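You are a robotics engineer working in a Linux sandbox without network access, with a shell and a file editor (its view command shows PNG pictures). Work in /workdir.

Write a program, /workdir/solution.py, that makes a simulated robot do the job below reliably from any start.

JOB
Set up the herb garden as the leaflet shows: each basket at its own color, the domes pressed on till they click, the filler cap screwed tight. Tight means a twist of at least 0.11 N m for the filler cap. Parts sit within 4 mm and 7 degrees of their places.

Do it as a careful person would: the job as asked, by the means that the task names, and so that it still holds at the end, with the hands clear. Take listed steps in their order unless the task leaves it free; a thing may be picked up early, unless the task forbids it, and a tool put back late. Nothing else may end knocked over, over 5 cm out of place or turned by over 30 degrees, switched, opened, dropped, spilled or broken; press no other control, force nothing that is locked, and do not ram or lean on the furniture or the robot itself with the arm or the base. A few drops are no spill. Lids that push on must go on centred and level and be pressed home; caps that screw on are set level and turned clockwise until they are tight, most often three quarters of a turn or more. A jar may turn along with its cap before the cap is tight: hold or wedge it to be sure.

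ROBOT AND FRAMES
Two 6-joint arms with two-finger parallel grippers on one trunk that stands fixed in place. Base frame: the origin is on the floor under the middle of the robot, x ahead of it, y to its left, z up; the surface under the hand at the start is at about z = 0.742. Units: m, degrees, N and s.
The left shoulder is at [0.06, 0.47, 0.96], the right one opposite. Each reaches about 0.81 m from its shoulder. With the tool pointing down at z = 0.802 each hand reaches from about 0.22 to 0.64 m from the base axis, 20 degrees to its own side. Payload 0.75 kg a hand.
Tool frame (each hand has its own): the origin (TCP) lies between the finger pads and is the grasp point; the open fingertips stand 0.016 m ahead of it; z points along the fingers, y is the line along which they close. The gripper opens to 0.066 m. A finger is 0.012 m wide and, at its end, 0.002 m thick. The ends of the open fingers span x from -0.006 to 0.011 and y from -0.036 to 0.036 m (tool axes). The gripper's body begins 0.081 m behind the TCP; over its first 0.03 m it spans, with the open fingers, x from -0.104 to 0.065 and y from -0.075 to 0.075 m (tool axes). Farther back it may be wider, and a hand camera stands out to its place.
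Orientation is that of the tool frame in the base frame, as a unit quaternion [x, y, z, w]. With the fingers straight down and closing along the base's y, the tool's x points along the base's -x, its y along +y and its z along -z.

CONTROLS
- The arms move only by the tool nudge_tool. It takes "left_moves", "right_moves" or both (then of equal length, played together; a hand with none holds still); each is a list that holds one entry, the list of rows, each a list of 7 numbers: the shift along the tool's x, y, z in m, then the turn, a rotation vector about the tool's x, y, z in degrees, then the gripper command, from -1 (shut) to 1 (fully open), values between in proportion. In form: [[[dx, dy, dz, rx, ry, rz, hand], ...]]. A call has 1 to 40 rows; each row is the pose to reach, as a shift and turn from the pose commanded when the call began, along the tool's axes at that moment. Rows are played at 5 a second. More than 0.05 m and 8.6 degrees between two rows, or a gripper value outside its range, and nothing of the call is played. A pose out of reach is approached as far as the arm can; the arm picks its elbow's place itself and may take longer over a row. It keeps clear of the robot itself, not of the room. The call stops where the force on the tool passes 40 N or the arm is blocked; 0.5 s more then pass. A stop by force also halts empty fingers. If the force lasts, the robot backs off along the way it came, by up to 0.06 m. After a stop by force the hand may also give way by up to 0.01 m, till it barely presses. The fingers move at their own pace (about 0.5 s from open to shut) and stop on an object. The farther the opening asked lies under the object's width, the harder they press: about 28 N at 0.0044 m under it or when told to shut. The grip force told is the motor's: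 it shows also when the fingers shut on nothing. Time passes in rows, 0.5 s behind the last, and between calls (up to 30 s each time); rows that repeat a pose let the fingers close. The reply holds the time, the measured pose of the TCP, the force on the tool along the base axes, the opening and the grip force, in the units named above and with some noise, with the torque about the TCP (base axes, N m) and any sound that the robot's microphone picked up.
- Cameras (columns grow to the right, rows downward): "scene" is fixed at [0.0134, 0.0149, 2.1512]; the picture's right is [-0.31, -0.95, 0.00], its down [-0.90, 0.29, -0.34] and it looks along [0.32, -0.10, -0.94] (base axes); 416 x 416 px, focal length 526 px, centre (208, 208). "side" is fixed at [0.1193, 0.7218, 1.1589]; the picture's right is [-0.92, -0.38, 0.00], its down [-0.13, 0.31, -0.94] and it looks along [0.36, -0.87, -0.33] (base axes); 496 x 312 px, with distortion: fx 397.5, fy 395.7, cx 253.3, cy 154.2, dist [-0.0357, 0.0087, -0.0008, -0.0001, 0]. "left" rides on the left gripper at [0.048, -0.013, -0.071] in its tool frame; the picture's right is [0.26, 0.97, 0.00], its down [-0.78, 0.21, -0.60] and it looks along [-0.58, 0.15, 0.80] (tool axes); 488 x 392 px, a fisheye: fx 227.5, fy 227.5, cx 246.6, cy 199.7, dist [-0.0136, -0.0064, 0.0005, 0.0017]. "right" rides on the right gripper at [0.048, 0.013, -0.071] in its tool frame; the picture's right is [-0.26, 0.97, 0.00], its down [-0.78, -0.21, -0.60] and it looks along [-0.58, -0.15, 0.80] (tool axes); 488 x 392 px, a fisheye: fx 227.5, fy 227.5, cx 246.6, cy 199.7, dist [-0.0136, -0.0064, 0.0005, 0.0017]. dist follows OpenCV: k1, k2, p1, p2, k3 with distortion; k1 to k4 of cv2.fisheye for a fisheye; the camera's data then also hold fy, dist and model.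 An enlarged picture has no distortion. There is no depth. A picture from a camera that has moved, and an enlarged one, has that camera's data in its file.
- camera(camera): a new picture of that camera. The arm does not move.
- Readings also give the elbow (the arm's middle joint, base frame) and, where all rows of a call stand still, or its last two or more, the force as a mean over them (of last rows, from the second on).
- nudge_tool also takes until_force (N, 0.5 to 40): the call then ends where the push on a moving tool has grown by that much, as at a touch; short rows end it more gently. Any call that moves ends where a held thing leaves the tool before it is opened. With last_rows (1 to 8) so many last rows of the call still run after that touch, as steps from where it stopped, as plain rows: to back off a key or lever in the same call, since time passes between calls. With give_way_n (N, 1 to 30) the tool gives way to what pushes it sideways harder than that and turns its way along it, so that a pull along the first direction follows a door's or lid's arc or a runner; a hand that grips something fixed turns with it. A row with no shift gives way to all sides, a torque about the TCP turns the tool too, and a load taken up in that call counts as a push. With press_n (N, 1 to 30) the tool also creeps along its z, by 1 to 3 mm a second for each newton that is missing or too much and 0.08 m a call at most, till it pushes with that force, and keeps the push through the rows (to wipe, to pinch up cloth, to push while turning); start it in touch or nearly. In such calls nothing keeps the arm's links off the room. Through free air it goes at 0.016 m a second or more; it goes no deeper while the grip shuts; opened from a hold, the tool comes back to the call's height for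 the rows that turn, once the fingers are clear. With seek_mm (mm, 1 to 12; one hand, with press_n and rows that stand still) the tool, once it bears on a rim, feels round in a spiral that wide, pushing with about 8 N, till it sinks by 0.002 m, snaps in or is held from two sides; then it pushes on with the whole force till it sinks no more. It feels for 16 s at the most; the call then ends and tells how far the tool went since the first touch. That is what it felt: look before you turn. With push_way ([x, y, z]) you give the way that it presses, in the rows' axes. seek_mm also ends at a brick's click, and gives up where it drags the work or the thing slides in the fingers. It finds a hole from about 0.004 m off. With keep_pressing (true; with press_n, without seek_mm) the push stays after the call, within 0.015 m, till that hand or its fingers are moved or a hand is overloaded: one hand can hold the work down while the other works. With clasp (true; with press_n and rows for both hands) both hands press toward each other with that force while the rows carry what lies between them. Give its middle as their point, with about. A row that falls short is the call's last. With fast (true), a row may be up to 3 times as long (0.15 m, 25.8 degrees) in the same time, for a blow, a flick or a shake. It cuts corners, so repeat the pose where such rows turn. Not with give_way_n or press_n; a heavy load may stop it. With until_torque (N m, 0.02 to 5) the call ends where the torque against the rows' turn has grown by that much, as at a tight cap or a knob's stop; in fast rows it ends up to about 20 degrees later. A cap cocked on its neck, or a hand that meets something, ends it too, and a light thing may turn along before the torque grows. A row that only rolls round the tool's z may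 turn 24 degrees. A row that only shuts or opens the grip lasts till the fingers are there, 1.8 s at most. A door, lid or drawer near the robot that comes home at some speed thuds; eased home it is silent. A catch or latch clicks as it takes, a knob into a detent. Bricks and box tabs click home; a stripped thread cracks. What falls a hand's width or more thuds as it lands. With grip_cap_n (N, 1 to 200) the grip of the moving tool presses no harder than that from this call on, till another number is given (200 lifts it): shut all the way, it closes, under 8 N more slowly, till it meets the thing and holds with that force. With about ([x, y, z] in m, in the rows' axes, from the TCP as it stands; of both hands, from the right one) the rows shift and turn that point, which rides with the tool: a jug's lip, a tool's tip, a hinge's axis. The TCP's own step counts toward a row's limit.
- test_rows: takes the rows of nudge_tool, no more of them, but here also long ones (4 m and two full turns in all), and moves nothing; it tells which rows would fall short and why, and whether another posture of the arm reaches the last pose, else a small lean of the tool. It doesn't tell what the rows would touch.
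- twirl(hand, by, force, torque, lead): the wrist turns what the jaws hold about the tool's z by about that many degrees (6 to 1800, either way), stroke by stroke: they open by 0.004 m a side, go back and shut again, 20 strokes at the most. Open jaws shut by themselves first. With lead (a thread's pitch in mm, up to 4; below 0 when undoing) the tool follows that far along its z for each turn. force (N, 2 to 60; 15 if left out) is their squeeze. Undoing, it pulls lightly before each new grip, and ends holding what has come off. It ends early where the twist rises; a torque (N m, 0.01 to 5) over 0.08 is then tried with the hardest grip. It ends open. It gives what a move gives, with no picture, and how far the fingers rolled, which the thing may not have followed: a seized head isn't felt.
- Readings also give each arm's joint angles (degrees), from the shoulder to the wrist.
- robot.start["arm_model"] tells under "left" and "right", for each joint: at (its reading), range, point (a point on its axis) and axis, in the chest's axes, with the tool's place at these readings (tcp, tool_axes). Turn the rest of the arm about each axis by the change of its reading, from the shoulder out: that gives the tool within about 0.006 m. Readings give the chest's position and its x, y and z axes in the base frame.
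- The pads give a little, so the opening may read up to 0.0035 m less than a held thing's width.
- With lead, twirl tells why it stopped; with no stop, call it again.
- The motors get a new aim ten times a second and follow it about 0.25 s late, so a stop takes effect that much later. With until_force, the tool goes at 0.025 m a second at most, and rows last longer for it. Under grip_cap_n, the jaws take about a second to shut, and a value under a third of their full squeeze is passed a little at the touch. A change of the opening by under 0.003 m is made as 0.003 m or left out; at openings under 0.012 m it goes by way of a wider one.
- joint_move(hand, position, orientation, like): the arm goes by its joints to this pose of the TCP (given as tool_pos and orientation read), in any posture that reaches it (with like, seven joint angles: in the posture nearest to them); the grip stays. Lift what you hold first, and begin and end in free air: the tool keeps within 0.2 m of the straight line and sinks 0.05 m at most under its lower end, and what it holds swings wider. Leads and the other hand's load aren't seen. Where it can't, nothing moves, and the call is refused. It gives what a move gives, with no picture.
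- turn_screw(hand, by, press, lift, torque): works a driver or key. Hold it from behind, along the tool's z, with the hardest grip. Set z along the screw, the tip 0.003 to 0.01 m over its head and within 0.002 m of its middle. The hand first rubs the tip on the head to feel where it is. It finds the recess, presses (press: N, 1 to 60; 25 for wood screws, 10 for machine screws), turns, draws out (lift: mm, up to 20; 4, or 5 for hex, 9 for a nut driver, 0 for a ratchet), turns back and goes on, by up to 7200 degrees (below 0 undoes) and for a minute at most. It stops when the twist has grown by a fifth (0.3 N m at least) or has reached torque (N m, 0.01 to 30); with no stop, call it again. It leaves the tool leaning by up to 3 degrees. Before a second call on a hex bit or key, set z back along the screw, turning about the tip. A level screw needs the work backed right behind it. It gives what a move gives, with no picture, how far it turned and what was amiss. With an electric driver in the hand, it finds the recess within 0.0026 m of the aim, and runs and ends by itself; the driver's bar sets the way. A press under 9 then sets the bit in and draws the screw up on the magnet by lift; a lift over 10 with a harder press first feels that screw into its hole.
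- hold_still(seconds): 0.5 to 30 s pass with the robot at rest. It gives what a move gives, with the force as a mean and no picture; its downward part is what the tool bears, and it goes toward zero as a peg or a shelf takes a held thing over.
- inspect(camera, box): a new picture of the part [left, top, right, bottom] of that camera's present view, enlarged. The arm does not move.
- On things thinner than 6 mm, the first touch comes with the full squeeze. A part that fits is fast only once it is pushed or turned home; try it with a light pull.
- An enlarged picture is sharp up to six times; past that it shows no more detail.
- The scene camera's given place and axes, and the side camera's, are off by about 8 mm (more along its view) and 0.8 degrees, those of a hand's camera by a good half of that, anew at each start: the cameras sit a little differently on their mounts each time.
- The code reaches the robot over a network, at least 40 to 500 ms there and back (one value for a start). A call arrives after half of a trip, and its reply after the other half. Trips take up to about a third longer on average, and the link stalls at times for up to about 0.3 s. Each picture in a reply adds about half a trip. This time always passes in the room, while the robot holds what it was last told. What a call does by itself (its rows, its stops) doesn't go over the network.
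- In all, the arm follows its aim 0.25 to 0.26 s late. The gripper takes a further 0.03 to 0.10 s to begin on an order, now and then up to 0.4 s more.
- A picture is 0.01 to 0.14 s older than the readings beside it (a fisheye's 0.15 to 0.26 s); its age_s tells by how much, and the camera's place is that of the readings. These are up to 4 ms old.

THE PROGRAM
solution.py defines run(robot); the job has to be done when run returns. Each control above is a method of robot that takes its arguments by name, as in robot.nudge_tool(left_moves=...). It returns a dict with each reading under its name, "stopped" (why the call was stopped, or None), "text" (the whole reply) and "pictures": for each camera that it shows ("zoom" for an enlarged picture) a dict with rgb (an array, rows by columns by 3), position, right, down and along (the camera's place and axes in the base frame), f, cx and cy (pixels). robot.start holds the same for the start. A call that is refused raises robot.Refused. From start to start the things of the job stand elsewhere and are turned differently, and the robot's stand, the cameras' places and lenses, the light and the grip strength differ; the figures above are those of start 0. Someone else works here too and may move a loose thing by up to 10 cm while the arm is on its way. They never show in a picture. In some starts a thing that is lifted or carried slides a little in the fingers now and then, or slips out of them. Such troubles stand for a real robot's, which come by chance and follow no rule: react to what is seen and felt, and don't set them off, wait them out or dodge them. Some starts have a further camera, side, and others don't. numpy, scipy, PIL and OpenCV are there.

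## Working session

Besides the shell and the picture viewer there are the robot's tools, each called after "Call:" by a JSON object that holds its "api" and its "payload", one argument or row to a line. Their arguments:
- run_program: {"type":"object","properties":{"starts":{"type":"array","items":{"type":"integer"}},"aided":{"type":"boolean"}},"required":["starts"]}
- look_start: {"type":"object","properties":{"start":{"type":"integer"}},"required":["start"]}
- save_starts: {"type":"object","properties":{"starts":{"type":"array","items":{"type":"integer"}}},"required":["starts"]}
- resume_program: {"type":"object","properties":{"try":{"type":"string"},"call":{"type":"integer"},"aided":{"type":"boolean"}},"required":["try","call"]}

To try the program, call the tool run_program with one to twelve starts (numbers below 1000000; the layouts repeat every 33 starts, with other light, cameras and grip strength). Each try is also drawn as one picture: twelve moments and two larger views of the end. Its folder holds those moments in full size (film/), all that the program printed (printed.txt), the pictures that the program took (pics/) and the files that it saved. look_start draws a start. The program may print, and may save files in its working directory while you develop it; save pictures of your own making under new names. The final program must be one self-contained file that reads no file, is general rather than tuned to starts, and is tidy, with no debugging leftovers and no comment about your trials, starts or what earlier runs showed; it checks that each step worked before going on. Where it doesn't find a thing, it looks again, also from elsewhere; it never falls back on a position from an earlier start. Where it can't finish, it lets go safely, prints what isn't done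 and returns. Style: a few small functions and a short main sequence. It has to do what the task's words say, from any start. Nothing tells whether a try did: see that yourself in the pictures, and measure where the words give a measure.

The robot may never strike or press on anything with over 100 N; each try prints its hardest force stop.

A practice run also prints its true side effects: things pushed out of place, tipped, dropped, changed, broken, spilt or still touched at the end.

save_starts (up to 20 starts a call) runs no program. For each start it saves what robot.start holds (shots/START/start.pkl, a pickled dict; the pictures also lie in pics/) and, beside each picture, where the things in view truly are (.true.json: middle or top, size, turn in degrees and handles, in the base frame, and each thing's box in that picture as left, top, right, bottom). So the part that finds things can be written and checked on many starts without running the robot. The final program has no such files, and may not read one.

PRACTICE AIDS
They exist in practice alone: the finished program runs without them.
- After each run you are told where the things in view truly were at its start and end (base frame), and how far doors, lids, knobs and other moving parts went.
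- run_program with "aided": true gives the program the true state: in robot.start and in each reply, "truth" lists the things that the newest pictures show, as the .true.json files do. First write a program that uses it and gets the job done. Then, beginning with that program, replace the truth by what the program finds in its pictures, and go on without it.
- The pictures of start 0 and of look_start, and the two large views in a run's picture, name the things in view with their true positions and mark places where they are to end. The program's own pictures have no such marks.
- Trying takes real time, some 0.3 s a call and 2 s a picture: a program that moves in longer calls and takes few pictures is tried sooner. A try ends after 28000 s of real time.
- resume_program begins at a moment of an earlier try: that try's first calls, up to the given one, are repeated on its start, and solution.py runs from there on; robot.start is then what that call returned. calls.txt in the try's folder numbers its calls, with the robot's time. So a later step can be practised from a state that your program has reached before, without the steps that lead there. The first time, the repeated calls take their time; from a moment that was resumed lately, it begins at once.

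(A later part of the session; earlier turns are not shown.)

Call:
{"api": "run_program", "payload": {
  "starts": [2],
  "aided": true
}}

```text
start 2: the program ran to its end; ended at 4 s after 8 calls; force stops 0; side effects: none; picture: runs/003_start2/film.png
truly, at the start (base frame, m): herb garden tank middle [0.463, -0.036, 0.767], turned -81.0 degrees; garden pump middle [0.581, -0.116, 0.757], turned -170.0 degrees; herb garden deck middle [0.237, 0.206, 0.75], turned -79.0 degrees; green pod basket middle [0.305, -0.27, 0.759], turned -107.0 degrees; peat sponge middle [0.612, -0.2, 0.762], turned 62.0 degrees; yellow pod basket middle [0.276, 0.001, 0.759], turned 143.0 degrees; peat sponge middle [0.386, -0.164, 0.762], turned 28.0 degrees; blue pod basket middle [0.295, -0.352, 0.759], turned -169.0 degrees; peat sponge middle [0.569, -0.017, 0.762], turned -36.0 degrees; purple pod basket middle [0.326, -0.183, 0.759], turned -112.0 degrees; peat sponge middle [0.552, -0.207, 0.762], turned 4.0 degrees; orange pod basket middle [0.326, -0.115, 0.759], turned -86.0 degrees; peat sponge middle [0.267, -0.219, 0.762], turned 16.0 degrees; lamp post middle [0.397, -0.435, 0.742], turned -61.0 degrees; grow lamp middle [0.667, -0.324, 0.75], turned 5.0 degrees; filler cap middle [0.428, -0.34, 0.743], turned 113.0 degrees
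truly, at the end (base frame, m): herb garden tank middle [0.463, -0.036, 0.767], turned -81.0 degrees; garden pump middle [0.581, -0.116, 0.757], turned -170.0 degrees; herb garden deck middle [0.237, 0.206, 0.75], turned -79.0 degrees; green pod basket middle [0.305, -0.27, 0.759], turned -107.0 degrees; peat sponge middle [0.612, -0.2, 0.762], turned 62.0 degrees; yellow pod basket middle [0.276, 0.001, 0.759], turned 143.0 degrees; peat sponge middle [0.386, -0.164, 0.762], turned 28.0 degrees; blue pod basket middle [0.295, -0.352, 0.759], turned -169.0 degrees; peat sponge middle [0.569, -0.017, 0.762], turned -36.0 degrees; purple pod basket middle [0.326, -0.183, 0.759], turned -112.0 degrees; peat sponge middle [0.552, -0.207, 0.762], turned 4.0 degrees; orange pod basket middle [0.326, -0.115, 0.759], turned -86.0 degrees; peat sponge middle [0.267, -0.219, 0.762], turned 16.0 degrees; lamp post middle [0.397, -0.435, 0.742], turned -61.0 degrees; grow lamp middle [0.667, -0.324, 0.75], turned 5.0 degrees; filler cap middle [0.428, -0.34, 0.743], turned 113.0 degrees
: 113.0, 'tilt': 0, 'foot_top_z': [0.734, 0.751]}]
2.08 times; it has an f, cx and cy of its own {'position': array([-0.0105, -0.0046,  2.1316]), 'right': array([-0.0624, -0.9981,  0.    ]), 'down': array([-0.957 ,  0.0598, -0.2838]), 'along': array([ 0.2833, -0.0177, -0.9589]), 'f': 1188.7, 'cx': 328.6, 'cy': 432.6, 'age_s': 0.082, 'rgb': (416, 416, 3)}
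5.55 times; it has an f, cx and cy of its own {'position': array([-0.0105, -0.0046,  2.1316]), 'right': array([-0.0624, -0.9981,  0.    ]), 'down': array([-0.957 ,  0.0598, -0.2838]), 'along': array([ 0.2833, -0.0177, -0.9589]), 'f': 3169.8, 'cx': 848.6, 'cy': 1056.6, 'age_s': 0.06, 'rgb': (416, 416, 3)}
5.55 times; it has an f, cx and cy of its own {'position': array([-0.0105, -0.0046,  2.1316]), 'right': array([-0.0624, -0.9981,  0.    ]), 'down': array([-0.957 ,  0.0598, -0.2838]), 'along': array([ 0.2833, -0.0177, -0.9589]), 'f': 3169.8, 'cx': 571.3, 'cy': 1056.6, 'age_s': 0.095, 'rgb': (416, 416, 3)}
5.55 times; it has an f, cx and cy of its own {'position': array([-0.0105, -0.0046,  2.1316]), 'right': array([-0.0624, -0.9981,  0.    ]), 'down': array([-0.957 ,  0.0598, -0.2838]), 'along': array([ 0.2833, -0.0177, -0.9589]), 'f': 3169.8, 'cx': 210.8, 'cy': 1139.8, 'age_s': 0.064, 'rgb': (416, 416, 3)}
5.55 times; it has an f, cx and cy of its own {'position': array([-0.0105, -0.0046,  2.1316]), 'right': array([-0.0624, -0.9981,  0.    ]), 'down': array([-0.957 ,  0.0598, -0.2838]), 'along': array([ 0.2833, -0.0177, -0.9589]), 'f': 3169.8, 'cx': 765.4, 'cy': 834.8, 'age_s': 0.088, 'rgb': (416, 416, 3)}
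5.55 times; it has an f, cx and cy of its own {'position': array([-0.0105, -0.0046,  2.1316]), 'right': array([-0.0624, -0.9981,  0.    ]), 'down': array([-0.957 ,  0.0598, -0.2838]), 'along': array([ 0.2833, -0.0177, -0.9589]), 'f': 3169.8, 'cx': 515.8, 'cy': 890.2, 'age_s': 0.077, 'rgb': (416, 416, 3)}
5.55 times; it has an f, cx and cy of its own {'position': array([-0.0105, -0.0046,  2.1316]), 'right': array([-0.0624, -0.9981,  0.    ]), 'down': array([-0.957 ,  0.0598, -0.2838]), 'along': array([ 0.2833, -0.0177, -0.9589]), 'f': 3169.8, 'cx': 210.8, 'cy': 876.4, 'age_s': 0.045, 'rgb': (416, 416, 3)}
4.16 times; it has an f, cx and cy of its own {'position': array([-0.0105, -0.0046,  2.1316]), 'right': array([-0.0624, -0.9981,  0.    ]), 'down': array([-0.957 ,  0.0598, -0.2838]), 'along': array([ 0.2833, -0.0177, -0.9589]), 'f': 2377.3, 'cx': 532.5, 'cy': 553.3, 'age_s': 0.07, 'rgb': (416, 416, 3)}
```

```bash
cd /workdir && ls -R runs/003_start2 | head -50; head -c 600 runs/003_start2/printed.txt; cat runs/003_start2/calls.txt; cat > mont.py <<'E'
import sys, cv2, numpy as np
def mont(files, out, cols=3, size=None, scale=1):
    ims=[]
    for f in files:
        im=cv2.imread(f) if isinstance(f,str) else f
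        if size: im=cv2.resize(im,size,interpolation=cv2.INTER_CUBIC)
        elif scale!=1: im=cv2.resize(im,None,fx=scale,fy=scale,interpolation=cv2.INTER_CUBIC)
        if isinstance(f,str): cv2.putText(im,f.split('/')[-1][:-4],(3,14),0,0.5,(0,0,255),1)
        ims.append(im)
    h=max(i.shape[0] for i in ims); w=max(i.shape[1] for i in ims)
    rows=(len(ims)+cols-1)//cols
    M=np.zeros((rows*h,min(cols,len(ims))*w,3),np.uint8)
    for k,i in enumerate(ims):
        M[k//cols*h:k//cols*h+i.shape[0],k%cols*w:k%cols*w+i.shape[1]]=i
    cv2.imwrite(out,M)
if __name__=='__main__':
    mont(sys.argv[4:],sys.argv[1],int(sys.argv[2]),scale=float(sys.argv[3]))
E
python3 mont.py v/a.png 3 1.4 runs/003_start2/pics/*zoom*.png
```

```text
runs/003_start2:
calls.txt
film
film.png
pics
printed.txt
solution.py

runs/003_start2/film:
00_0s.png
01_0s.png
02_0s.png
03_0s.png
04_0s.png
05_0s.png
06_4s.png
07_4s.png
08_4s.png
09_4s.png
10_4s.png
11_4s.png

runs/003_start2/pics:
000_left.json
000_left.png
000_right.json
000_right.png
000_scene.json
000_scene.png
000_side.json
000_side.png
001_zoom.json
001_zoom.png
002_zoom.json
002_zoom.png
003_zoom.json
003_zoom.png
004_zoom.json
004_zoom.png
005_zoom.json
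005_zoom.png
006_zoom.json
006_zoom.png
007_zoom.json
007_zoom.png
008_zoom.json
008_zoom.png
['Refused', 'start']
[{'name': 'herb garden tank', 'centre': [0.463, -0.036, 0.767], 'size': [0.3, 0.135, 0.066], 'yaw': -81.0, 'tilt': 0, 'foot_top_z': [0.734, 0.8]}, {'name': 'garden pump', 'centre': [0.581, -0.116, 0.757], 'size': [0.04, 0.03, 0.046], 'yaw': -170.0, 'tilt': 0, 'foot_top_z': [0.734, 0.78]}, {'name': 'herb garden deck', 'centre': [0.237, 0.206, 0.75], 'size': [0.3, 0.11, 0.031], 'yaw': -79.0, 'tilt': 0, 'foot_top_z': [0.734, 0.765]}, {'name': 'green pod basket', 'centre': [0.305, -0.27, 0.759], 'size': [0.042, 0.04, 0.05], 'yaw': -107.0, 'tilt': 0, 'foot_top_z': [0.734, 0.7841 0.2 s inspect
2 0.7 s inspect
3 1.2 s inspect
4 1.7 s inspect
5 2.2 s inspect
6 2.8 s inspect
7 3.2 s inspect
8 3.7 s inspect
```

View /workdir/v/a.png

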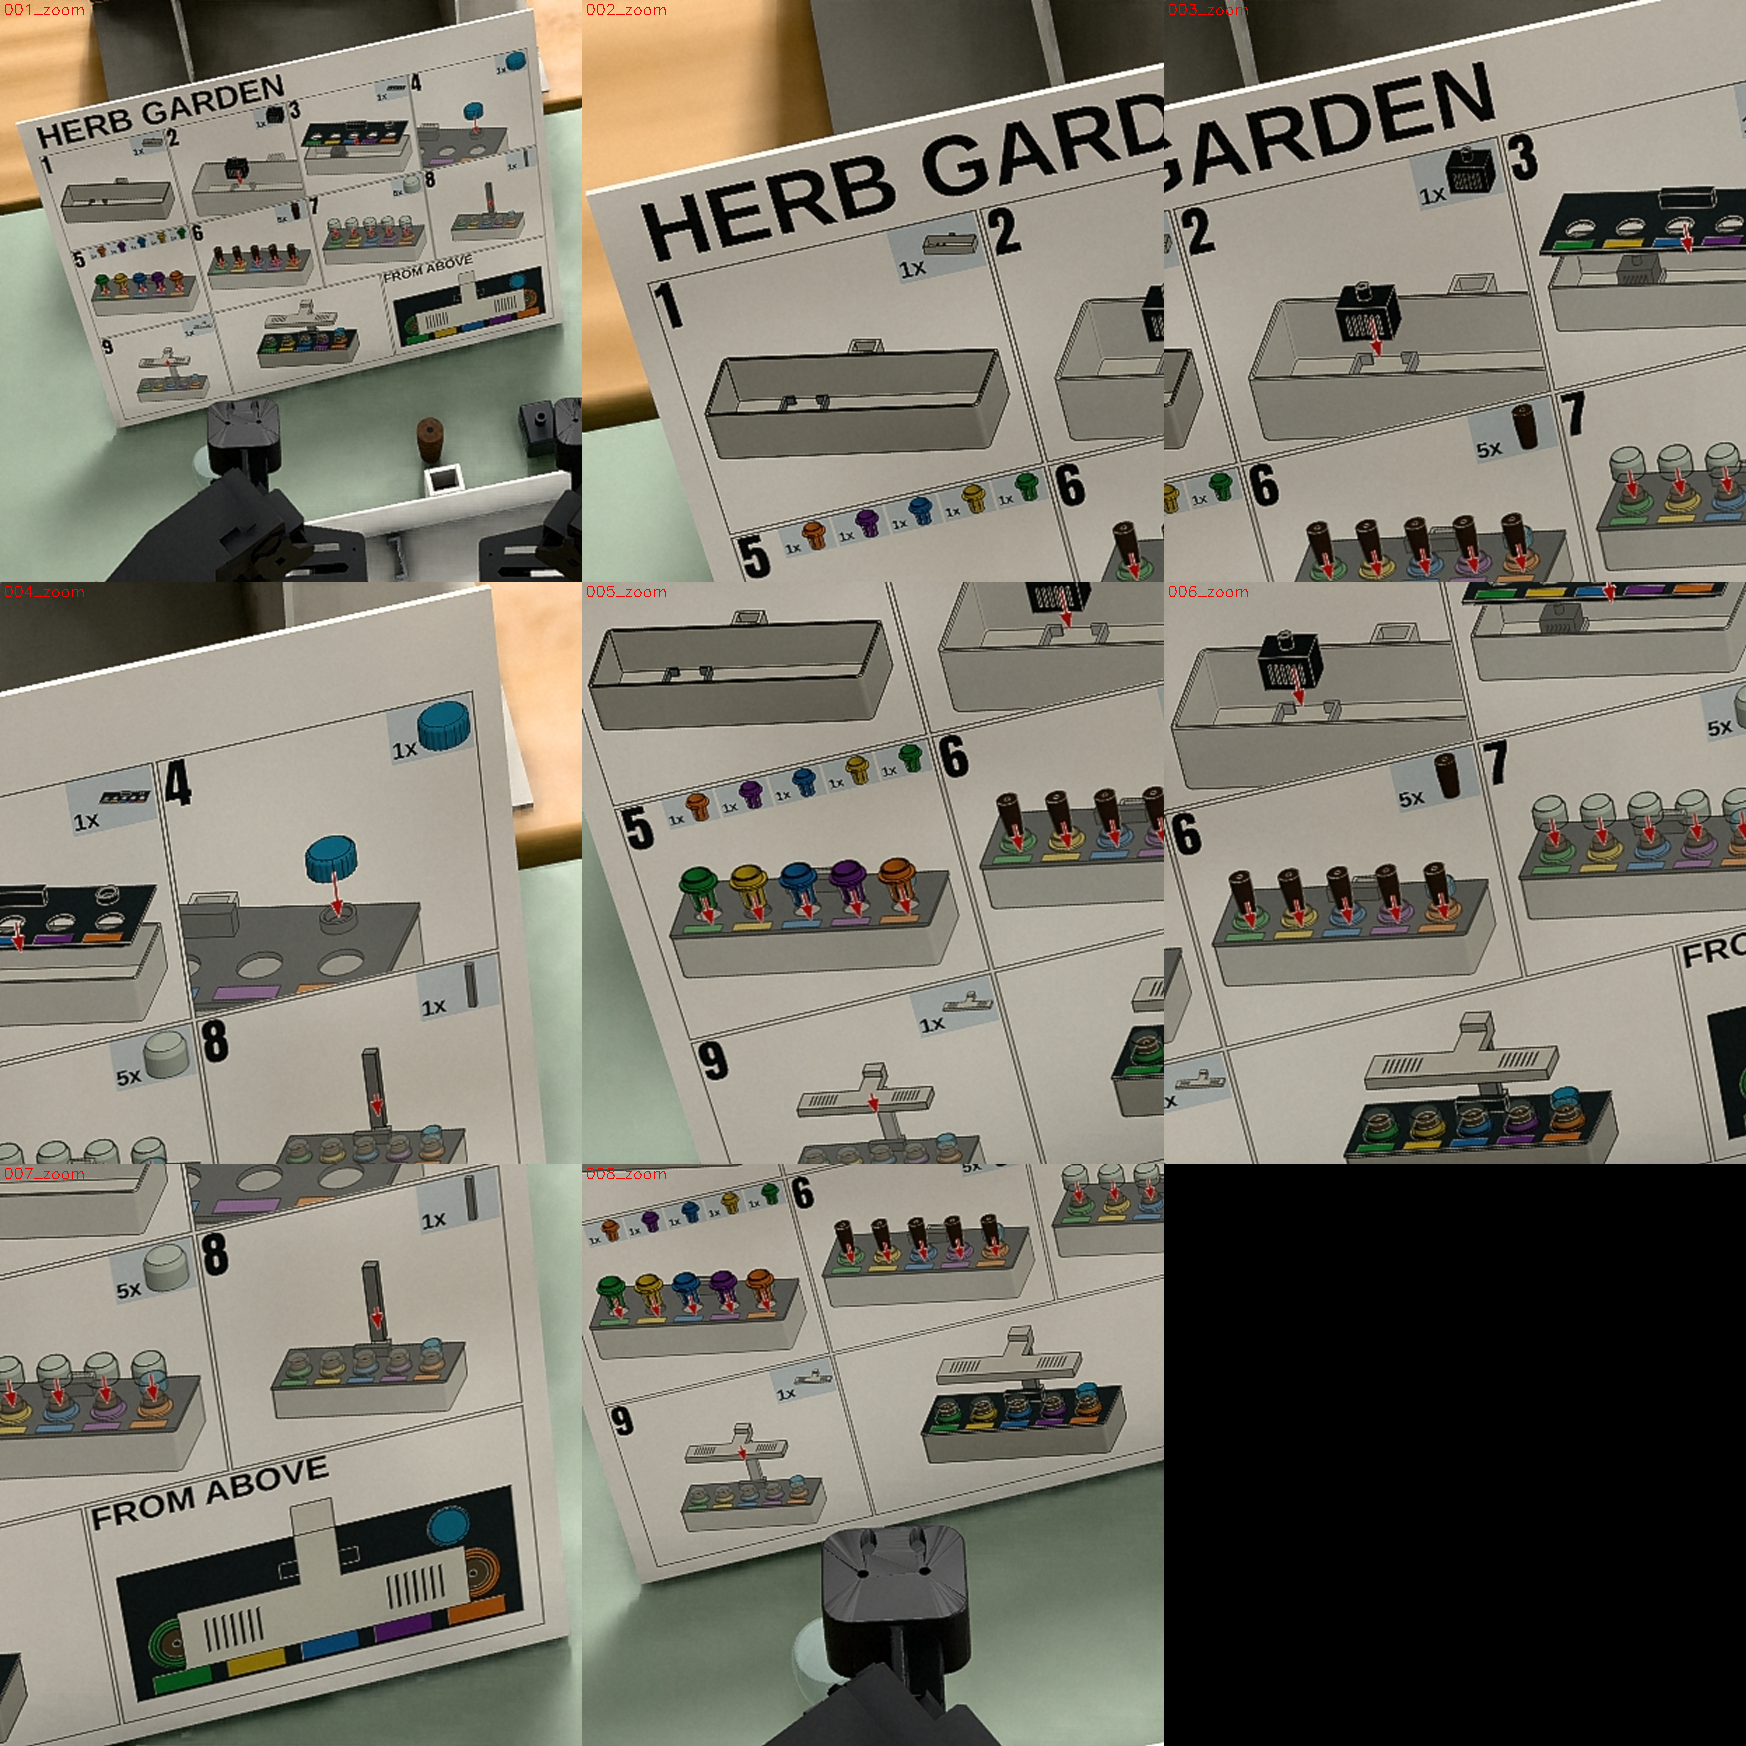

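```bash
cd /workdir && cat > lay.py <<'E'
import json, glob, pickle, numpy as np
def things(i):
    out=[]
    for f in glob.glob(f'shots/{i}/pics/*.true.json'):
        for t in json.load(open(f))['things']:
            if not any(o['name']==t['name'] and o['centre']==t['centre'] for o in out): out.append(t)
    return out
if __name__=='__main__':
  for i in range(33):
    T=things(i)
    g=lambda n:[t for t in T if n in t['name']]
    s=pickle.load(open(f'shots/{i}/start.pkl','rb'))
    f=lambda t:'(%.2f %5.2f %4d)'%(t['centre'][0],t['centre'][1],t['yaw'])
    print('%2d'%i,len(T),'side' in s['pictures'],g('tank')[0]['foot_top_z'][0],'tank',f(g('tank')[0]),'deck',f(g('deck')[0]),'pump',f(g('pump')[0]),'post',f(g('post')[0]),g('post')[0]['foot_top_z'][1]-g('post')[0]['foot_top_z'][0]>0.019,'lamp',f(g('grow')[0]),'cap',f(g('cap')[0]))
  print(set(t['name']+str(t['size'])+str(t['tilt']) for i in range(33) for t in things(i)))
E
python3 lay.py; python3 -c "import matplotlib; print(matplotlib.__version__)"; pip list 2>/dev/null; which gcc g++ cc
```

```text
 0 16 True 0.742 tank (0.50 -0.16  -95) deck (0.38  0.16  -94) pump (0.31 -0.26 -159) post (0.31 -0.47 -102) False lamp (0.49 -0.52   79) cap (0.37 -0.42   23)
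 1 16 True 0.747 tank (0.47  0.01  -90) deck (0.29  0.25  -92) pump (0.59 -0.20  111) post (0.34 -0.36  -95) False lamp (0.56 -0.36   19) cap (0.43 -0.23  -62)
 2 16 True 0.734 tank (0.46 -0.04  -81) deck (0.24  0.21  -79) pump (0.58 -0.12 -170) post (0.40 -0.43  -61) False lamp (0.67 -0.32    5) cap (0.43 -0.34  113)
 3 16 True 0.737 tank (0.47 -0.03   94) deck (0.28  0.18  -79) pump (0.45 -0.25  -60) post (0.36 -0.46  -84) False lamp (0.67 -0.35  -56) cap (0.49 -0.37 -167)
 4 16 True 0.746 tank (0.52 -0.12  -95) deck (0.37  0.15  -92) pump (0.29 -0.53 -135) post (0.36 -0.47  -95) False lamp (0.58 -0.41  -86) cap (0.45 -0.40  -76)
 5 16 True 0.748 tank (0.48 -0.03  -92) deck (0.34  0.24  -96) pump (0.42 -0.25 -100) post (0.30 -0.42  -85) False lamp (0.65 -0.35 -128) cap (0.46 -0.31 -150)
 6 16 True 0.748 tank (0.43 -0.13  -94) deck (0.28  0.17  -90) pump (0.23 -0.29   71) post (0.33 -0.53 -101) False lamp (0.61 -0.48  163) cap (0.36 -0.38   63)
 7 16 True 0.745 tank (0.44 -0.02  -93) deck (0.28  0.25  -87) pump (0.56 -0.01  132) post (0.37 -0.36  -87) False lamp (0.62 -0.28  -80) cap (0.46 -0.29 -107)
 8 16 True 0.737 tank (0.55  0.01   76) deck (0.38  0.37  -88) pump (0.30 -0.40   30) post (0.34 -0.34  -97) False lamp (0.58 -0.31  -97) cap (0.48 -0.22 -178)
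 9 16 True 0.747 tank (0.49 -0.25 -100) deck (0.36  0.05 -102) pump (0.64 -0.30    8) post (0.30 -0.62  -79) False lamp (0.56 -0.60  150) cap (0.41 -0.50  -91)
10 16 True 0.745 tank (0.41 -0.15 -102) deck (0.30  0.15 -100) pump (0.36 -0.50  177) post (0.23 -0.50 -125) False lamp (0.56 -0.52  143) cap (0.34 -0.39   65)
11 16 True 0.744 tank (0.55  0.12  -79) deck (0.28  0.30  -86) pump (0.39 -0.09  -74) post (0.38 -0.36  -57) False lamp (0.65 -0.28  162) cap (0.50 -0.15   95)
12 16 True 0.738 tank (0.45 -0.13  -94) deck (0.30  0.15  -96) pump (0.33 -0.06 -167) post (0.32 -0.46  -86) False lamp (0.56 -0.47  -95) cap (0.43 -0.34   93)
13 16 True 0.743 tank (0.47 -0.15  -98) deck (0.36  0.14 -104) pump (0.34 -0.34  -39) post (0.26 -0.47 -104) False lamp (0.49 -0.50   20) cap (0.33 -0.25  -14)
14 16 True 0.741 tank (0.45 -0.12   78) deck (0.30  0.13   88) pump (0.26 -0.57  163) post (0.29 -0.48  -93) False lamp (0.56 -0.53 -122) cap (0.43 -0.42   22)
15 16 True 0.742 tank (0.49  0.07  -77) deck (0.27  0.29  -79) pump (0.47 -0.15   99) post (0.42 -0.33  -78) False lamp (0.63 -0.20  -82) cap (0.52 -0.21   49)
16 16 True 0.737 tank (0.51 -0.18  -92) deck (0.36  0.06  -98) pump (0.53 -0.39   83) post (0.39 -0.59  -93) False lamp (0.64 -0.52    8) cap (0.47 -0.41 -105)
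17 16 True 0.742 tank (0.47 -0.10  -95) deck (0.30  0.16  -93) pump (0.45 -0.29 -103) post (0.31 -0.44 -107) False lamp (0.61 -0.45   87) cap (0.34 -0.24   10)
18 16 True 0.743 tank (0.56 -0.16  -87) deck (0.35  0.09  -87) pump (0.42 -0.59   61) post (0.45 -0.51  -90) False lamp (0.63 -0.49   82) cap (0.49 -0.40 -105)
19 16 True 0.736 tank (0.48 -0.13  -83) deck (0.28  0.24  -98) pump (0.40 -0.55   40) post (0.25 -0.52  -99) False lamp (0.51 -0.47  -90) cap (0.38 -0.41   83)
20 16 True 0.731 tank (0.46  0.03  -82) deck (0.25  0.22  -74) pump (0.46 -0.19  -64) post (0.37 -0.39  -88) False lamp (0.66 -0.30  -73) cap (0.54 -0.26 -104)
21 16 True 0.738 tank (0.53 -0.06  -89) deck (0.36  0.25  -85) pump (0.29 -0.46 -173) post (0.38 -0.41  -86) False lamp (0.58 -0.39  -88) cap (0.39 -0.23 -138)
22 16 True 0.737 tank (0.46 -0.06  -84) deck (0.28  0.19  -84) pump (0.41 -0.26  -52) post (0.33 -0.47 -102) False lamp (0.59 -0.38  174) cap (0.41 -0.33   16)
23 16 True 0.742 tank (0.45 -0.08  -82) deck (0.25  0.11  -79) pump (0.35 -0.52  154) post (0.37 -0.46  -82) False lamp (0.60 -0.40 -169) cap (0.41 -0.38   44)
24 16 True 0.731 tank (0.45 -0.11  -91) deck (0.31  0.24   92) pump (0.41 -0.55  104) post (0.29 -0.53 -113) False lamp (0.57 -0.46  121) cap (0.41 -0.48    5)
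25 16 True 0.749 tank (0.49 -0.02 -111) deck (0.29  0.26   93) pump (0.41 -0.23  126) post (0.36 -0.44  -68) False lamp (0.54 -0.37  -93) cap (0.42 -0.33  -80)
26 16 True 0.733 tank (0.45 -0.07  -80) deck (0.24  0.14  -78) pump (0.49 -0.26   20) post (0.39 -0.50  -92) False lamp (0.67 -0.41 -148) cap (0.47 -0.38  -83)
27 16 True 0.736 tank (0.47 -0.07  -79) deck (0.24  0.16  -85) pump (0.58 -0.08  176) post (0.46 -0.50  -69) False lamp (0.61 -0.39  -81) cap (0.48 -0.38  148)
28 16 True 0.732 tank (0.51 -0.07  115) deck (0.24  0.15  -80) pump (0.38 -0.34  154) post (0.44 -0.49  -63) False lamp (0.63 -0.37  121) cap (0.48 -0.39  -70)
29 16 True 0.732 tank (0.47  0.03  -90) deck (0.32  0.29  -95) pump (0.39 -0.30   14) post (0.30 -0.38  -97) False lamp (0.52 -0.29  -87) cap (0.32 -0.23 -176)
30 16 True 0.74 tank (0.49 -0.04  -71) deck (0.24  0.24  -82) pump (0.40 -0.25   13) post (0.38 -0.42  -81) False lamp (0.55 -0.33  -94) cap (0.43 -0.33  -81)
31 16 True 0.73 tank (0.44 -0.14  -93) deck (0.30  0.13  -93) pump (0.42 -0.34 -123) post (0.26 -0.49  -87) False lamp (0.52 -0.47  -93) cap (0.35 -0.38  162)
32 16 True 0.736 tank (0.52  0.03  -81) deck (0.30  0.29  -78) pump (0.56 -0.17   82) post (0.54 -0.38  -85) False lamp (0.73 -0.24 -102) cap (0.48 -0.33   -4)
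{'peat sponge[0.024, 0.024, 0.056]0', 'yellow pod basket[0.042, 0.04, 0.05]0', 'grow lamp[0.22, 0.117, 0.031]1', 'lamp post[0.022, 0.016, 0.16]90', 'garden pump[0.04, 0.03, 0.046]0', 'filler cap[0.033, 0.033, 0.017]0', 'blue pod basket[0.042, 0.04, 0.05]0', 'orange pod basket[0.042, 0.04, 0.05]0', 'green pod basket[0.042, 0.04, 0.05]0', 'purple pod basket[0.042, 0.04, 0.05]0', 'herb garden deck[0.3, 0.11, 0.031]0', 'herb garden tank[0.3, 0.135, 0.066]0'}Traceback (most recent call last):
  File "<string>", line 1, in <module>
    import matplotlib; print(matplotlib.__version__)
    ^^^^^^^^^^^^^^^^^
ModuleNotFoundError: No module named 'matplotlib'
which: no gcc in (/usr/local/sbin:/usr/local/bin:/usr/sbin:/usr/bin:/sbin:/bin)
which: no g++ in (/usr/local/sbin:/usr/local/bin:/usr/sbin:/usr/bin:/sbin:/bin)
which: no cc in (/usr/local/sbin:/usr/local/bin:/usr/sbin:/usr/bin:/sbin:/bin)
```

```bash
cd /workdir && cat > solution.py <<'E'
import numpy as np, cv2, pickle, time, os
from scipy.spatial.transform import Rotation as Rot
def proj(p,P):
    d=np.asarray(P,float)-p['position']
    x,y,z=d@p['right'],d@p['down'],d@p['along']
    return p['cx']+p['f']*x/z,p['cy']+p.get('fy',p['f'])*y/z
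def run(robot):
    s=robot.start
    print(os.getcwd())
    t=time.time()
    r=robot.nudge_tool(left_moves=[[[0,0.03*k,0,0,0,0,1] for k in range(1,11)]],right_moves=[[[0.01*k,-0.04*k,0,0,0,0,1] for k in range(1,11)]])
    print(r['text'],list(r['pictures']),list(r),time.time()-t)
    r=robot.test_rows(left_moves=[[[-0.1*k,0.0,0,0,0,0,1] for k in range(1,6)]])
    print(r)
    r=robot.hold_still(seconds=1)
    print(r['text'],time.time()-t)
    r=robot.camera(camera='scene')
    print(r['text'],list(r),time.time()-t)
    r=robot.camera(camera='right')
    print(r['text'],list(r),time.time()-t)
    r=robot.nudge_tool(right_moves=[[[0,0,0,0,0,0,-1]]])
    print(r['text'],time.time()-t)
    r=robot.camera(camera='right')
    r=robot.inspect(camera='right',box=[180,140,310,250])
    print(r['text'],list(r),r.get('truth'),{a:(b if a!='rgb' else b.shape) for a,b in r['pictures']['zoom'].items()})
    seen=set()
    for th in s['truth']:
        n=th['name']
        if n in seen or ('basket' in n and 'yellow' not in n): continue
        seen.add(n)
        for cam in ('scene','side'):
            p=s['pictures'][cam]
            u,v=proj(p,th['centre'])
            w=max(th['size'])*p['f']/np.linalg.norm(np.array(th['centre'])-p['position'])*0.6
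            w=max(w,25)
            try:
                r=robot.inspect(camera=cam,box=[int(u-w),int(v-w*0.6),int(u+w),int(v+w*0.6)])
                print(n,cam,r['text'])
            except robot.Refused as e: print(n,e)
    print(time.time()-t)
E
```

```text
(no output)
```

Call:
{"api": "run_program", "payload": {
  "starts": [2],
  "aided": true
}}

```text
start 2: the program ran to its end; ended at 16 s after 24 calls; force stops 0; side effects: none; picture: runs/004_start2/film.png
truly, at the start (base frame, m): herb garden tank middle [0.463, -0.036, 0.767], turned -81.0 degrees; garden pump middle [0.581, -0.116, 0.757], turned -170.0 degrees; herb garden deck middle [0.237, 0.206, 0.75], turned -79.0 degrees; green pod basket middle [0.305, -0.27, 0.759], turned -107.0 degrees; peat sponge middle [0.612, -0.2, 0.762], turned 62.0 degrees; yellow pod basket middle [0.276, 0.001, 0.759], turned 143.0 degrees; peat sponge middle [0.386, -0.164, 0.762], turned 28.0 degrees; blue pod basket middle [0.295, -0.352, 0.759], turned -169.0 degrees; peat sponge middle [0.569, -0.017, 0.762], turned -36.0 degrees; purple pod basket middle [0.326, -0.183, 0.759], turned -112.0 degrees; peat sponge middle [0.552, -0.207, 0.762], turned 4.0 degrees; orange pod basket middle [0.326, -0.115, 0.759], turned -86.0 degrees; peat sponge middle [0.267, -0.219, 0.762], turned 16.0 degrees; lamp post middle [0.397, -0.435, 0.742], turned -61.0 degrees; grow lamp middle [0.667, -0.324, 0.75], turned 5.0 degrees; filler cap middle [0.428, -0.34, 0.743], turned 113.0 degrees
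truly, at the end (base frame, m): herb garden tank middle [0.463, -0.036, 0.767], turned -81.0 degrees; garden pump middle [0.581, -0.116, 0.757], turned -170.0 degrees; herb garden deck middle [0.237, 0.206, 0.75], turned -79.0 degrees; green pod basket middle [0.305, -0.27, 0.759], turned -107.0 degrees; peat sponge middle [0.612, -0.2, 0.762], turned 62.0 degrees; yellow pod basket middle [0.276, 0.001, 0.759], turned 143.0 degrees; peat sponge middle [0.386, -0.164, 0.762], turned 28.0 degrees; blue pod basket middle [0.295, -0.352, 0.759], turned -169.0 degrees; peat sponge middle [0.569, -0.017, 0.762], turned -36.0 degrees; purple pod basket middle [0.326, -0.183, 0.759], turned -112.0 degrees; peat sponge middle [0.552, -0.207, 0.762], turned 4.0 degrees; orange pod basket middle [0.326, -0.115, 0.759], turned -86.0 degrees; peat sponge middle [0.267, -0.219, 0.762], turned 16.0 degrees; lamp post middle [0.397, -0.435, 0.742], turned -61.0 degrees; grow lamp middle [0.667, -0.324, 0.75], turned 5.0 degrees; filler cap middle [0.428, -0.34, 0.743], turned 113.0 degrees
: 0, 'foot_top_z': [0.734, 0.784]}, {'name': 'peat sponge', 'centre': [0.569, -0.017, 0.762], 'size': [0.024, 0.024, 0.056], 'yaw': -36.0, 'tilt': 0, 'foot_top_z': [0.734, 0.79]}, {'name': 'purple pod basket', 'centre': [0.326, -0.183, 0.759], 'size': [0.042, 0.04, 0.05], 'yaw': -112.0, 'tilt': 0, 'foot_top_z': [0.734, 0.784]}, {'name': 'peat sponge', 'centre': [0.552, -0.207, 0.762], 'size': [0.024, 0.024, 0.056], 'yaw': 4.0, 'tilt': 0, 'foot_top_z': [0.734, 0.79]}, {'name': 'orange pod basket', 'centre': [0.326, -0.115, 0.759], 'size': [0.042, 0.04, 0.05], 'yaw': -86.0, 'tilt': 0, 'foot_top_z': [0.734, 0.784]}, {'name': 'peat sponge', 'centre': [0.267, -0.219, 0.762], 'size': [0.024, 0.024, 0.056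], 'yaw': 16.0, 'tilt': 0, 'foot_top_z': [0.734, 0.79]}, {'name': 'lamp post', 'centre': [0.397, -0.435, 0.742], 'size': [0.022, 0.016, 0.16], 'yaw': -61.0, 'tilt': 90, 'foot_top_z': [0.734, 0.75]}, {'name': 'grow lamp', 'centre': [0.667, -0.324, 0.75], 'size': [0.22, 0.117, 0.031], 'yaw': 5.0, 'tilt': 1, 'foot_top_z': [0.734, 0.766]}, {'name': 'filler cap', 'centre': [0.428, -0.34, 0.743], 'size': [0.033, 0.033, 0.017], 'yaw': 113.0, 'tilt': 0, 'foot_top_z': [0.734, 0.751]}] {'position': array([ 0.1867, -0.5088,  1.0827]), 'right': array([0.2516, 0.9678, 0.0038]), 'down': array([ 0.7807, -0.2053,  0.5902]), 'along': array([ 0.572 , -0.1455, -0.8072]), 'f': 809.1, 'cx': 250.2, 'cy': 262.2, 'age_s': 0.23, 'rgb': (488, 488, 3)}
herb garden tank scene 2.93 times; it has an f, cx and cy of its own
herb garden tank side 4.63 times; it has an f, cx and cy of its own
garden pump scene 8.32 times; it has an f, cx and cy of its own
garden pump side 9.90 times; it has an f, cx and cy of its own
herb garden deck scene 2.87 times; it has an f, cx and cy of its own
herb garden deck side 5.20 times; it has an f, cx and cy of its own
peat sponge scene 8.32 times; it has an f, cx and cy of its own
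peat sponge side 9.86 times; it has an f, cx and cy of its own
yellow pod basket scene 8.32 times; it has an f, cx and cy of its own
yellow pod basket side 9.91 times; it has an f, cx and cy of its own
lamp post scene 5.70 times; it has an f, cx and cy of its own
lamp post side 6.59 times; it has an f, cx and cy of its own
grow lamp scene 4.33 times; it has an f, cx and cy of its own
grow lamp side 5.64 times; it has an f, cx and cy of its own
filler cap scene 8.32 times; it has an f, cx and cy of its own
filler cap side 9.90 times; it has an f, cx and cy of its own
14.700728416442871
```

```bash
cd /workdir && cut -c1-900 runs/004_start2/printed.txt | head -90; cat runs/004_start2/calls.txt | head; python3 mont.py v/a.png 4 1 $(ls runs/004_start2/pics/*.png | grep -v 000_ | head -12);  python3 mont.py v/b.png 4 1 $(ls runs/004_start2/pics/*.png | grep -v 000_ | tail -n +13)
```

```text
/workdir/runs/004_start2
t: 2.7
left_tool_pos: [0.3373, 0.4062, 1.0088]
left_orientation: [0.0, 1.0, 0.001, -0.01]
left_wrist_force: [5.9, -1.3, 2.1]
left_torque: [0.0, 0.18, 0.01]
left_grip_width: 0.0659
left_grasp_force: 0.0
left_joint angles: [12.8, -12.4, 0.0, 113.4, 0.2, 80.1, 12.7]
left_elbow: [0.0539, 0.471, 1.2659]
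right_tool_pos: [0.235, -0.518, 1.0109]
right_orientation: [-0.002, 1.0, 0.002, -0.003]
right_wrist_force: [4.2, -1.3, 1.8]
right_torque: [0.04, -0.28, -0.01]
right_grip_width: 0.0659
right_grasp_force: 0.1
right_joint angles: [-15.6, -33.4, 0.0, 129.6, 0.2, 84.2, -15.9]
right_elbow: [-0.0509, -0.4391, 1.2431]
left joints allow a turn about the tool's z of: [180.0, -160.0]
right joints allow a turn about the tool's z of: [190.0, -160.0]
chest position: [0.0001, 0.0, 0.9598]
chest axes: [[1.0, 0.0, 0.0], [0.0, 1.0, 0.0], [0.0, 0.0, 1.0]] [] ['stopped', 'text', 't', 'left_tool_pos', 'left_orientation', 'left_wrist_force', 'left_torque', 'left_grip_width', 'left_grasp_force', 'left_joint angles', 'left_elbow', 'right_tool_pos', 'right_orientation', 'right_wrist_force', 'right_torque', 'right_grip_width', 'right_grasp_force', 'right_joint angles', 'right_elbow', "left joints allow a turn about the tool's z of", "right joints allow a turn about the tool's z of", 'chest position', 'chest axes', 'truth', 'pictures'] 1.4468915462493896
{'stopped': None, 'text': 'left hand would fall short: row 3, 4, 5 (row 3: the arm is stretched; short by 0.029 m and 0.0 degrees; no clear posture reaches the last pose from here)', 'left hand would fall short': 'row 3, 4, 5 (row 3: the arm is stretched; short by 0.029 m and 0.0 degrees; no clear posture reaches the last pose from here)', 'truth': [{'name': 'herb garden tank', 'centre': [0.463, -0.036, 0.767], 'size': [0.3, 0.135, 0.066], 'yaw': -81.0, 'tilt': 0, 'foot_top_z': [0.734, 0.8]}, {'name': 'garden pump', 'centre': [0.581, -0.116, 0.757], 'size': [0.04, 0.03, 0.046], 'yaw': -170.0, 'tilt': 0, 'foot_top_z': [0.734, 0.78]}, {'name': 'herb garden deck', 'centre': [0.237, 0.206, 0.75], 'size': [0.3, 0.11, 0.031], 'yaw': -79.0, 'tilt': 0, 'foot_top_z':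 [0.734, 0.765]}, {'name': 'green pod basket', 'centre': [0.305, -0.27, 0.759], 'size': [0.042, 0.04, 0.05], 'yaw': -107.0, 'tilt': 
t: 4.9
left_tool_pos: [0.3372, 0.4062, 1.0087]
left_orientation: [0.001, 1.0, 0.001, -0.01]
left_wrist_force: [6.6, -1.2, 1.8]
left_mean force: [6.46, -1.64, 1.97]
left_torque: [0.03, 0.15, 0.04]
left_grip_width: 0.0659
left_grasp_force: 0.1
left_joint angles: [12.8, -12.4, 0.0, 113.4, 0.2, 80.1, 12.7]
left_elbow: [0.0539, 0.471, 1.2659]
right_tool_pos: [0.2348, -0.5183, 1.0109]
right_orientation: [-0.002, 1.0, 0.002, -0.003]
right_wrist_force: [4.7, -1.3, 1.6]
right_mean force: [4.43, -0.85, 1.52]
right_torque: [-0.04, -0.26, 0.0]
right_grip_width: 0.0659
right_grasp_force: 0.0
right_joint angles: [-15.7, -33.4, 0.0, 129.6, 0.2, 84.2, -16.0]
right_elbow: [-0.0509, -0.4391, 1.2431]
chest position: [0.0001, 0.0, 0.9598]
chest axes: [[1.0, 0.0, 0.0], [0.0, 1.0, 0.0], [0.0, 0.0, 1.0]] 2.528184413909912
taken ['stopped', 'text', 'taken', 'truth', 'pictures'] 3.293022871017456
taken ['stopped', 'text', 'taken', 'truth', 'pictures'] 4.335585355758667
t: 7.3
left_tool_pos: [0.3372, 0.4062, 1.0087]
left_orientation: [0.001, 1.0, 0.001, -0.01]
left_wrist_force: [6.1, -1.5, 1.9]
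left_mean force: [6.15, -1.88, 2.14]
left_torque: [0.02, 0.14, 0.02]
left_grip_width: 0.0659
left_grasp_force: 0.2
left_joint angles: [12.8, -12.4, 0.0, 113.4, 0.2, 80.1, 12.7]
left_elbow: [0.0539, 0.471, 1.2659]
right_tool_pos: [0.2338, -0.5191, 1.0105]
right_orientation: [-0.002, 1.0, 0.003, -0.004]
right_wrist_force: [4.4, -1.2, 1.3]
right_mean force: [4.41, -0.97, 1.54]
right_torque: [-0.1, -0.16, -0.02]
right_grip_width: 0.0
right_grasp_force: 17.8
right_joint angles: [-16.0, -33.5, 0.0, 129.8, 0.2, 84.2, -16.4]
right_elbow: [-0.0521, -0.4382, 1.2429]
right joints allow a turn about the tool's z of: [190.0, -160.0]
chest position: [0.0001, 0.0, 0.9598]
chest axes: [[1.0, 0.0, 0.0], [0.0, 1.0, 0.0], [0.0, 0.0, 1.0]] 5.112424850463867
3.56 times; it has an f, cx and cy of its own ['stopped', 'text', '3.56 times; it has an f, cx and cy of its own', 'truth', 'pictures'] [{'name': 'herb garden tank', 'centre': [0.463, -0.036, 0.767], 'size': [0.3, 0.135, 0.066], 'yaw': -81.0, 'tilt': 0, 'foot_top_z': [0.734, 0.8]}, {'name': 'garden pump', 'centre': [0.581, -0.116, 0.757], 'size': [0.04, 0.03, 0.046], 'yaw': -170.0, 'tilt': 0, 'foot_top_z': [0.734, 0.78]}, {'name': 'herb garden deck', 'centre': [0.237, 0.206, 0.75], 'size': [0.3, 0.11, 0.031], 'yaw': -79.0, 'tilt': 0, 'foot_top_z': [0.734, 0.765]}, {'name': 'green pod basket', 'centre': [0.305, -0.27, 0.759], 'size': [0.042, 0.04, 0.05], 'yaw': -107.0, 'tilt': 0, 'foot_top_z': [0.734, 0.784]}, {'name': 'peat sponge', 'centre': [0.612, -0.2, 0.762], 'size': [0.024, 0.024, 0.056], 'yaw': 62.0, 'tilt': 0, 'foot_top_z': [0.734, 0.79]}, {'name': 'yellow pod basket', 'centre': 
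herb garden tank scene 2.93 times; it has an f, cx and cy of its own
herb garden tank side 4.63 times; it has an f, cx and cy of its own
garden pump scene 8.32 times; it has an f, cx and cy of its own
garden pump side 9.90 times; it has an f, cx and cy of its own
herb garden deck scene 2.87 times; it has an f, cx and cy of its own
herb garden deck side 5.20 times; it has an f, cx and cy of its own
peat sponge scene 8.32 times; it has an f, cx and cy of its own
peat sponge side 9.86 times; it has an f, cx and cy of its own
yellow pod basket scene 8.32 times; it has an f, cx and cy of its own
yellow pod basket side 9.91 times; it has an f, cx and cy of its own
lamp post scene 5.70 times; it has an f, cx and cy of its own
lamp post side 6.59 times; it has an f, cx and cy of its own
grow lamp scene 4.33 times; it has an f, cx and cy of its own
grow lamp side 5.64 times; it has an f, cx and cy of its own
filler cap scene 8.32 times; it has an f, cx and cy of its own
filler cap side 9.90 times; it has an f, cx and cy of its own
14.700728416442871
1 2.7 s nudge_tool
2 3.1 s test_rows
3 4.9 s hold_still
4 5.2 s camera
5 5.7 s camera
6 7.3 s nudge_tool
7 7.6 s camera
8 8.1 s inspect
9 8.6 s inspect
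10 9.1 s inspect
```

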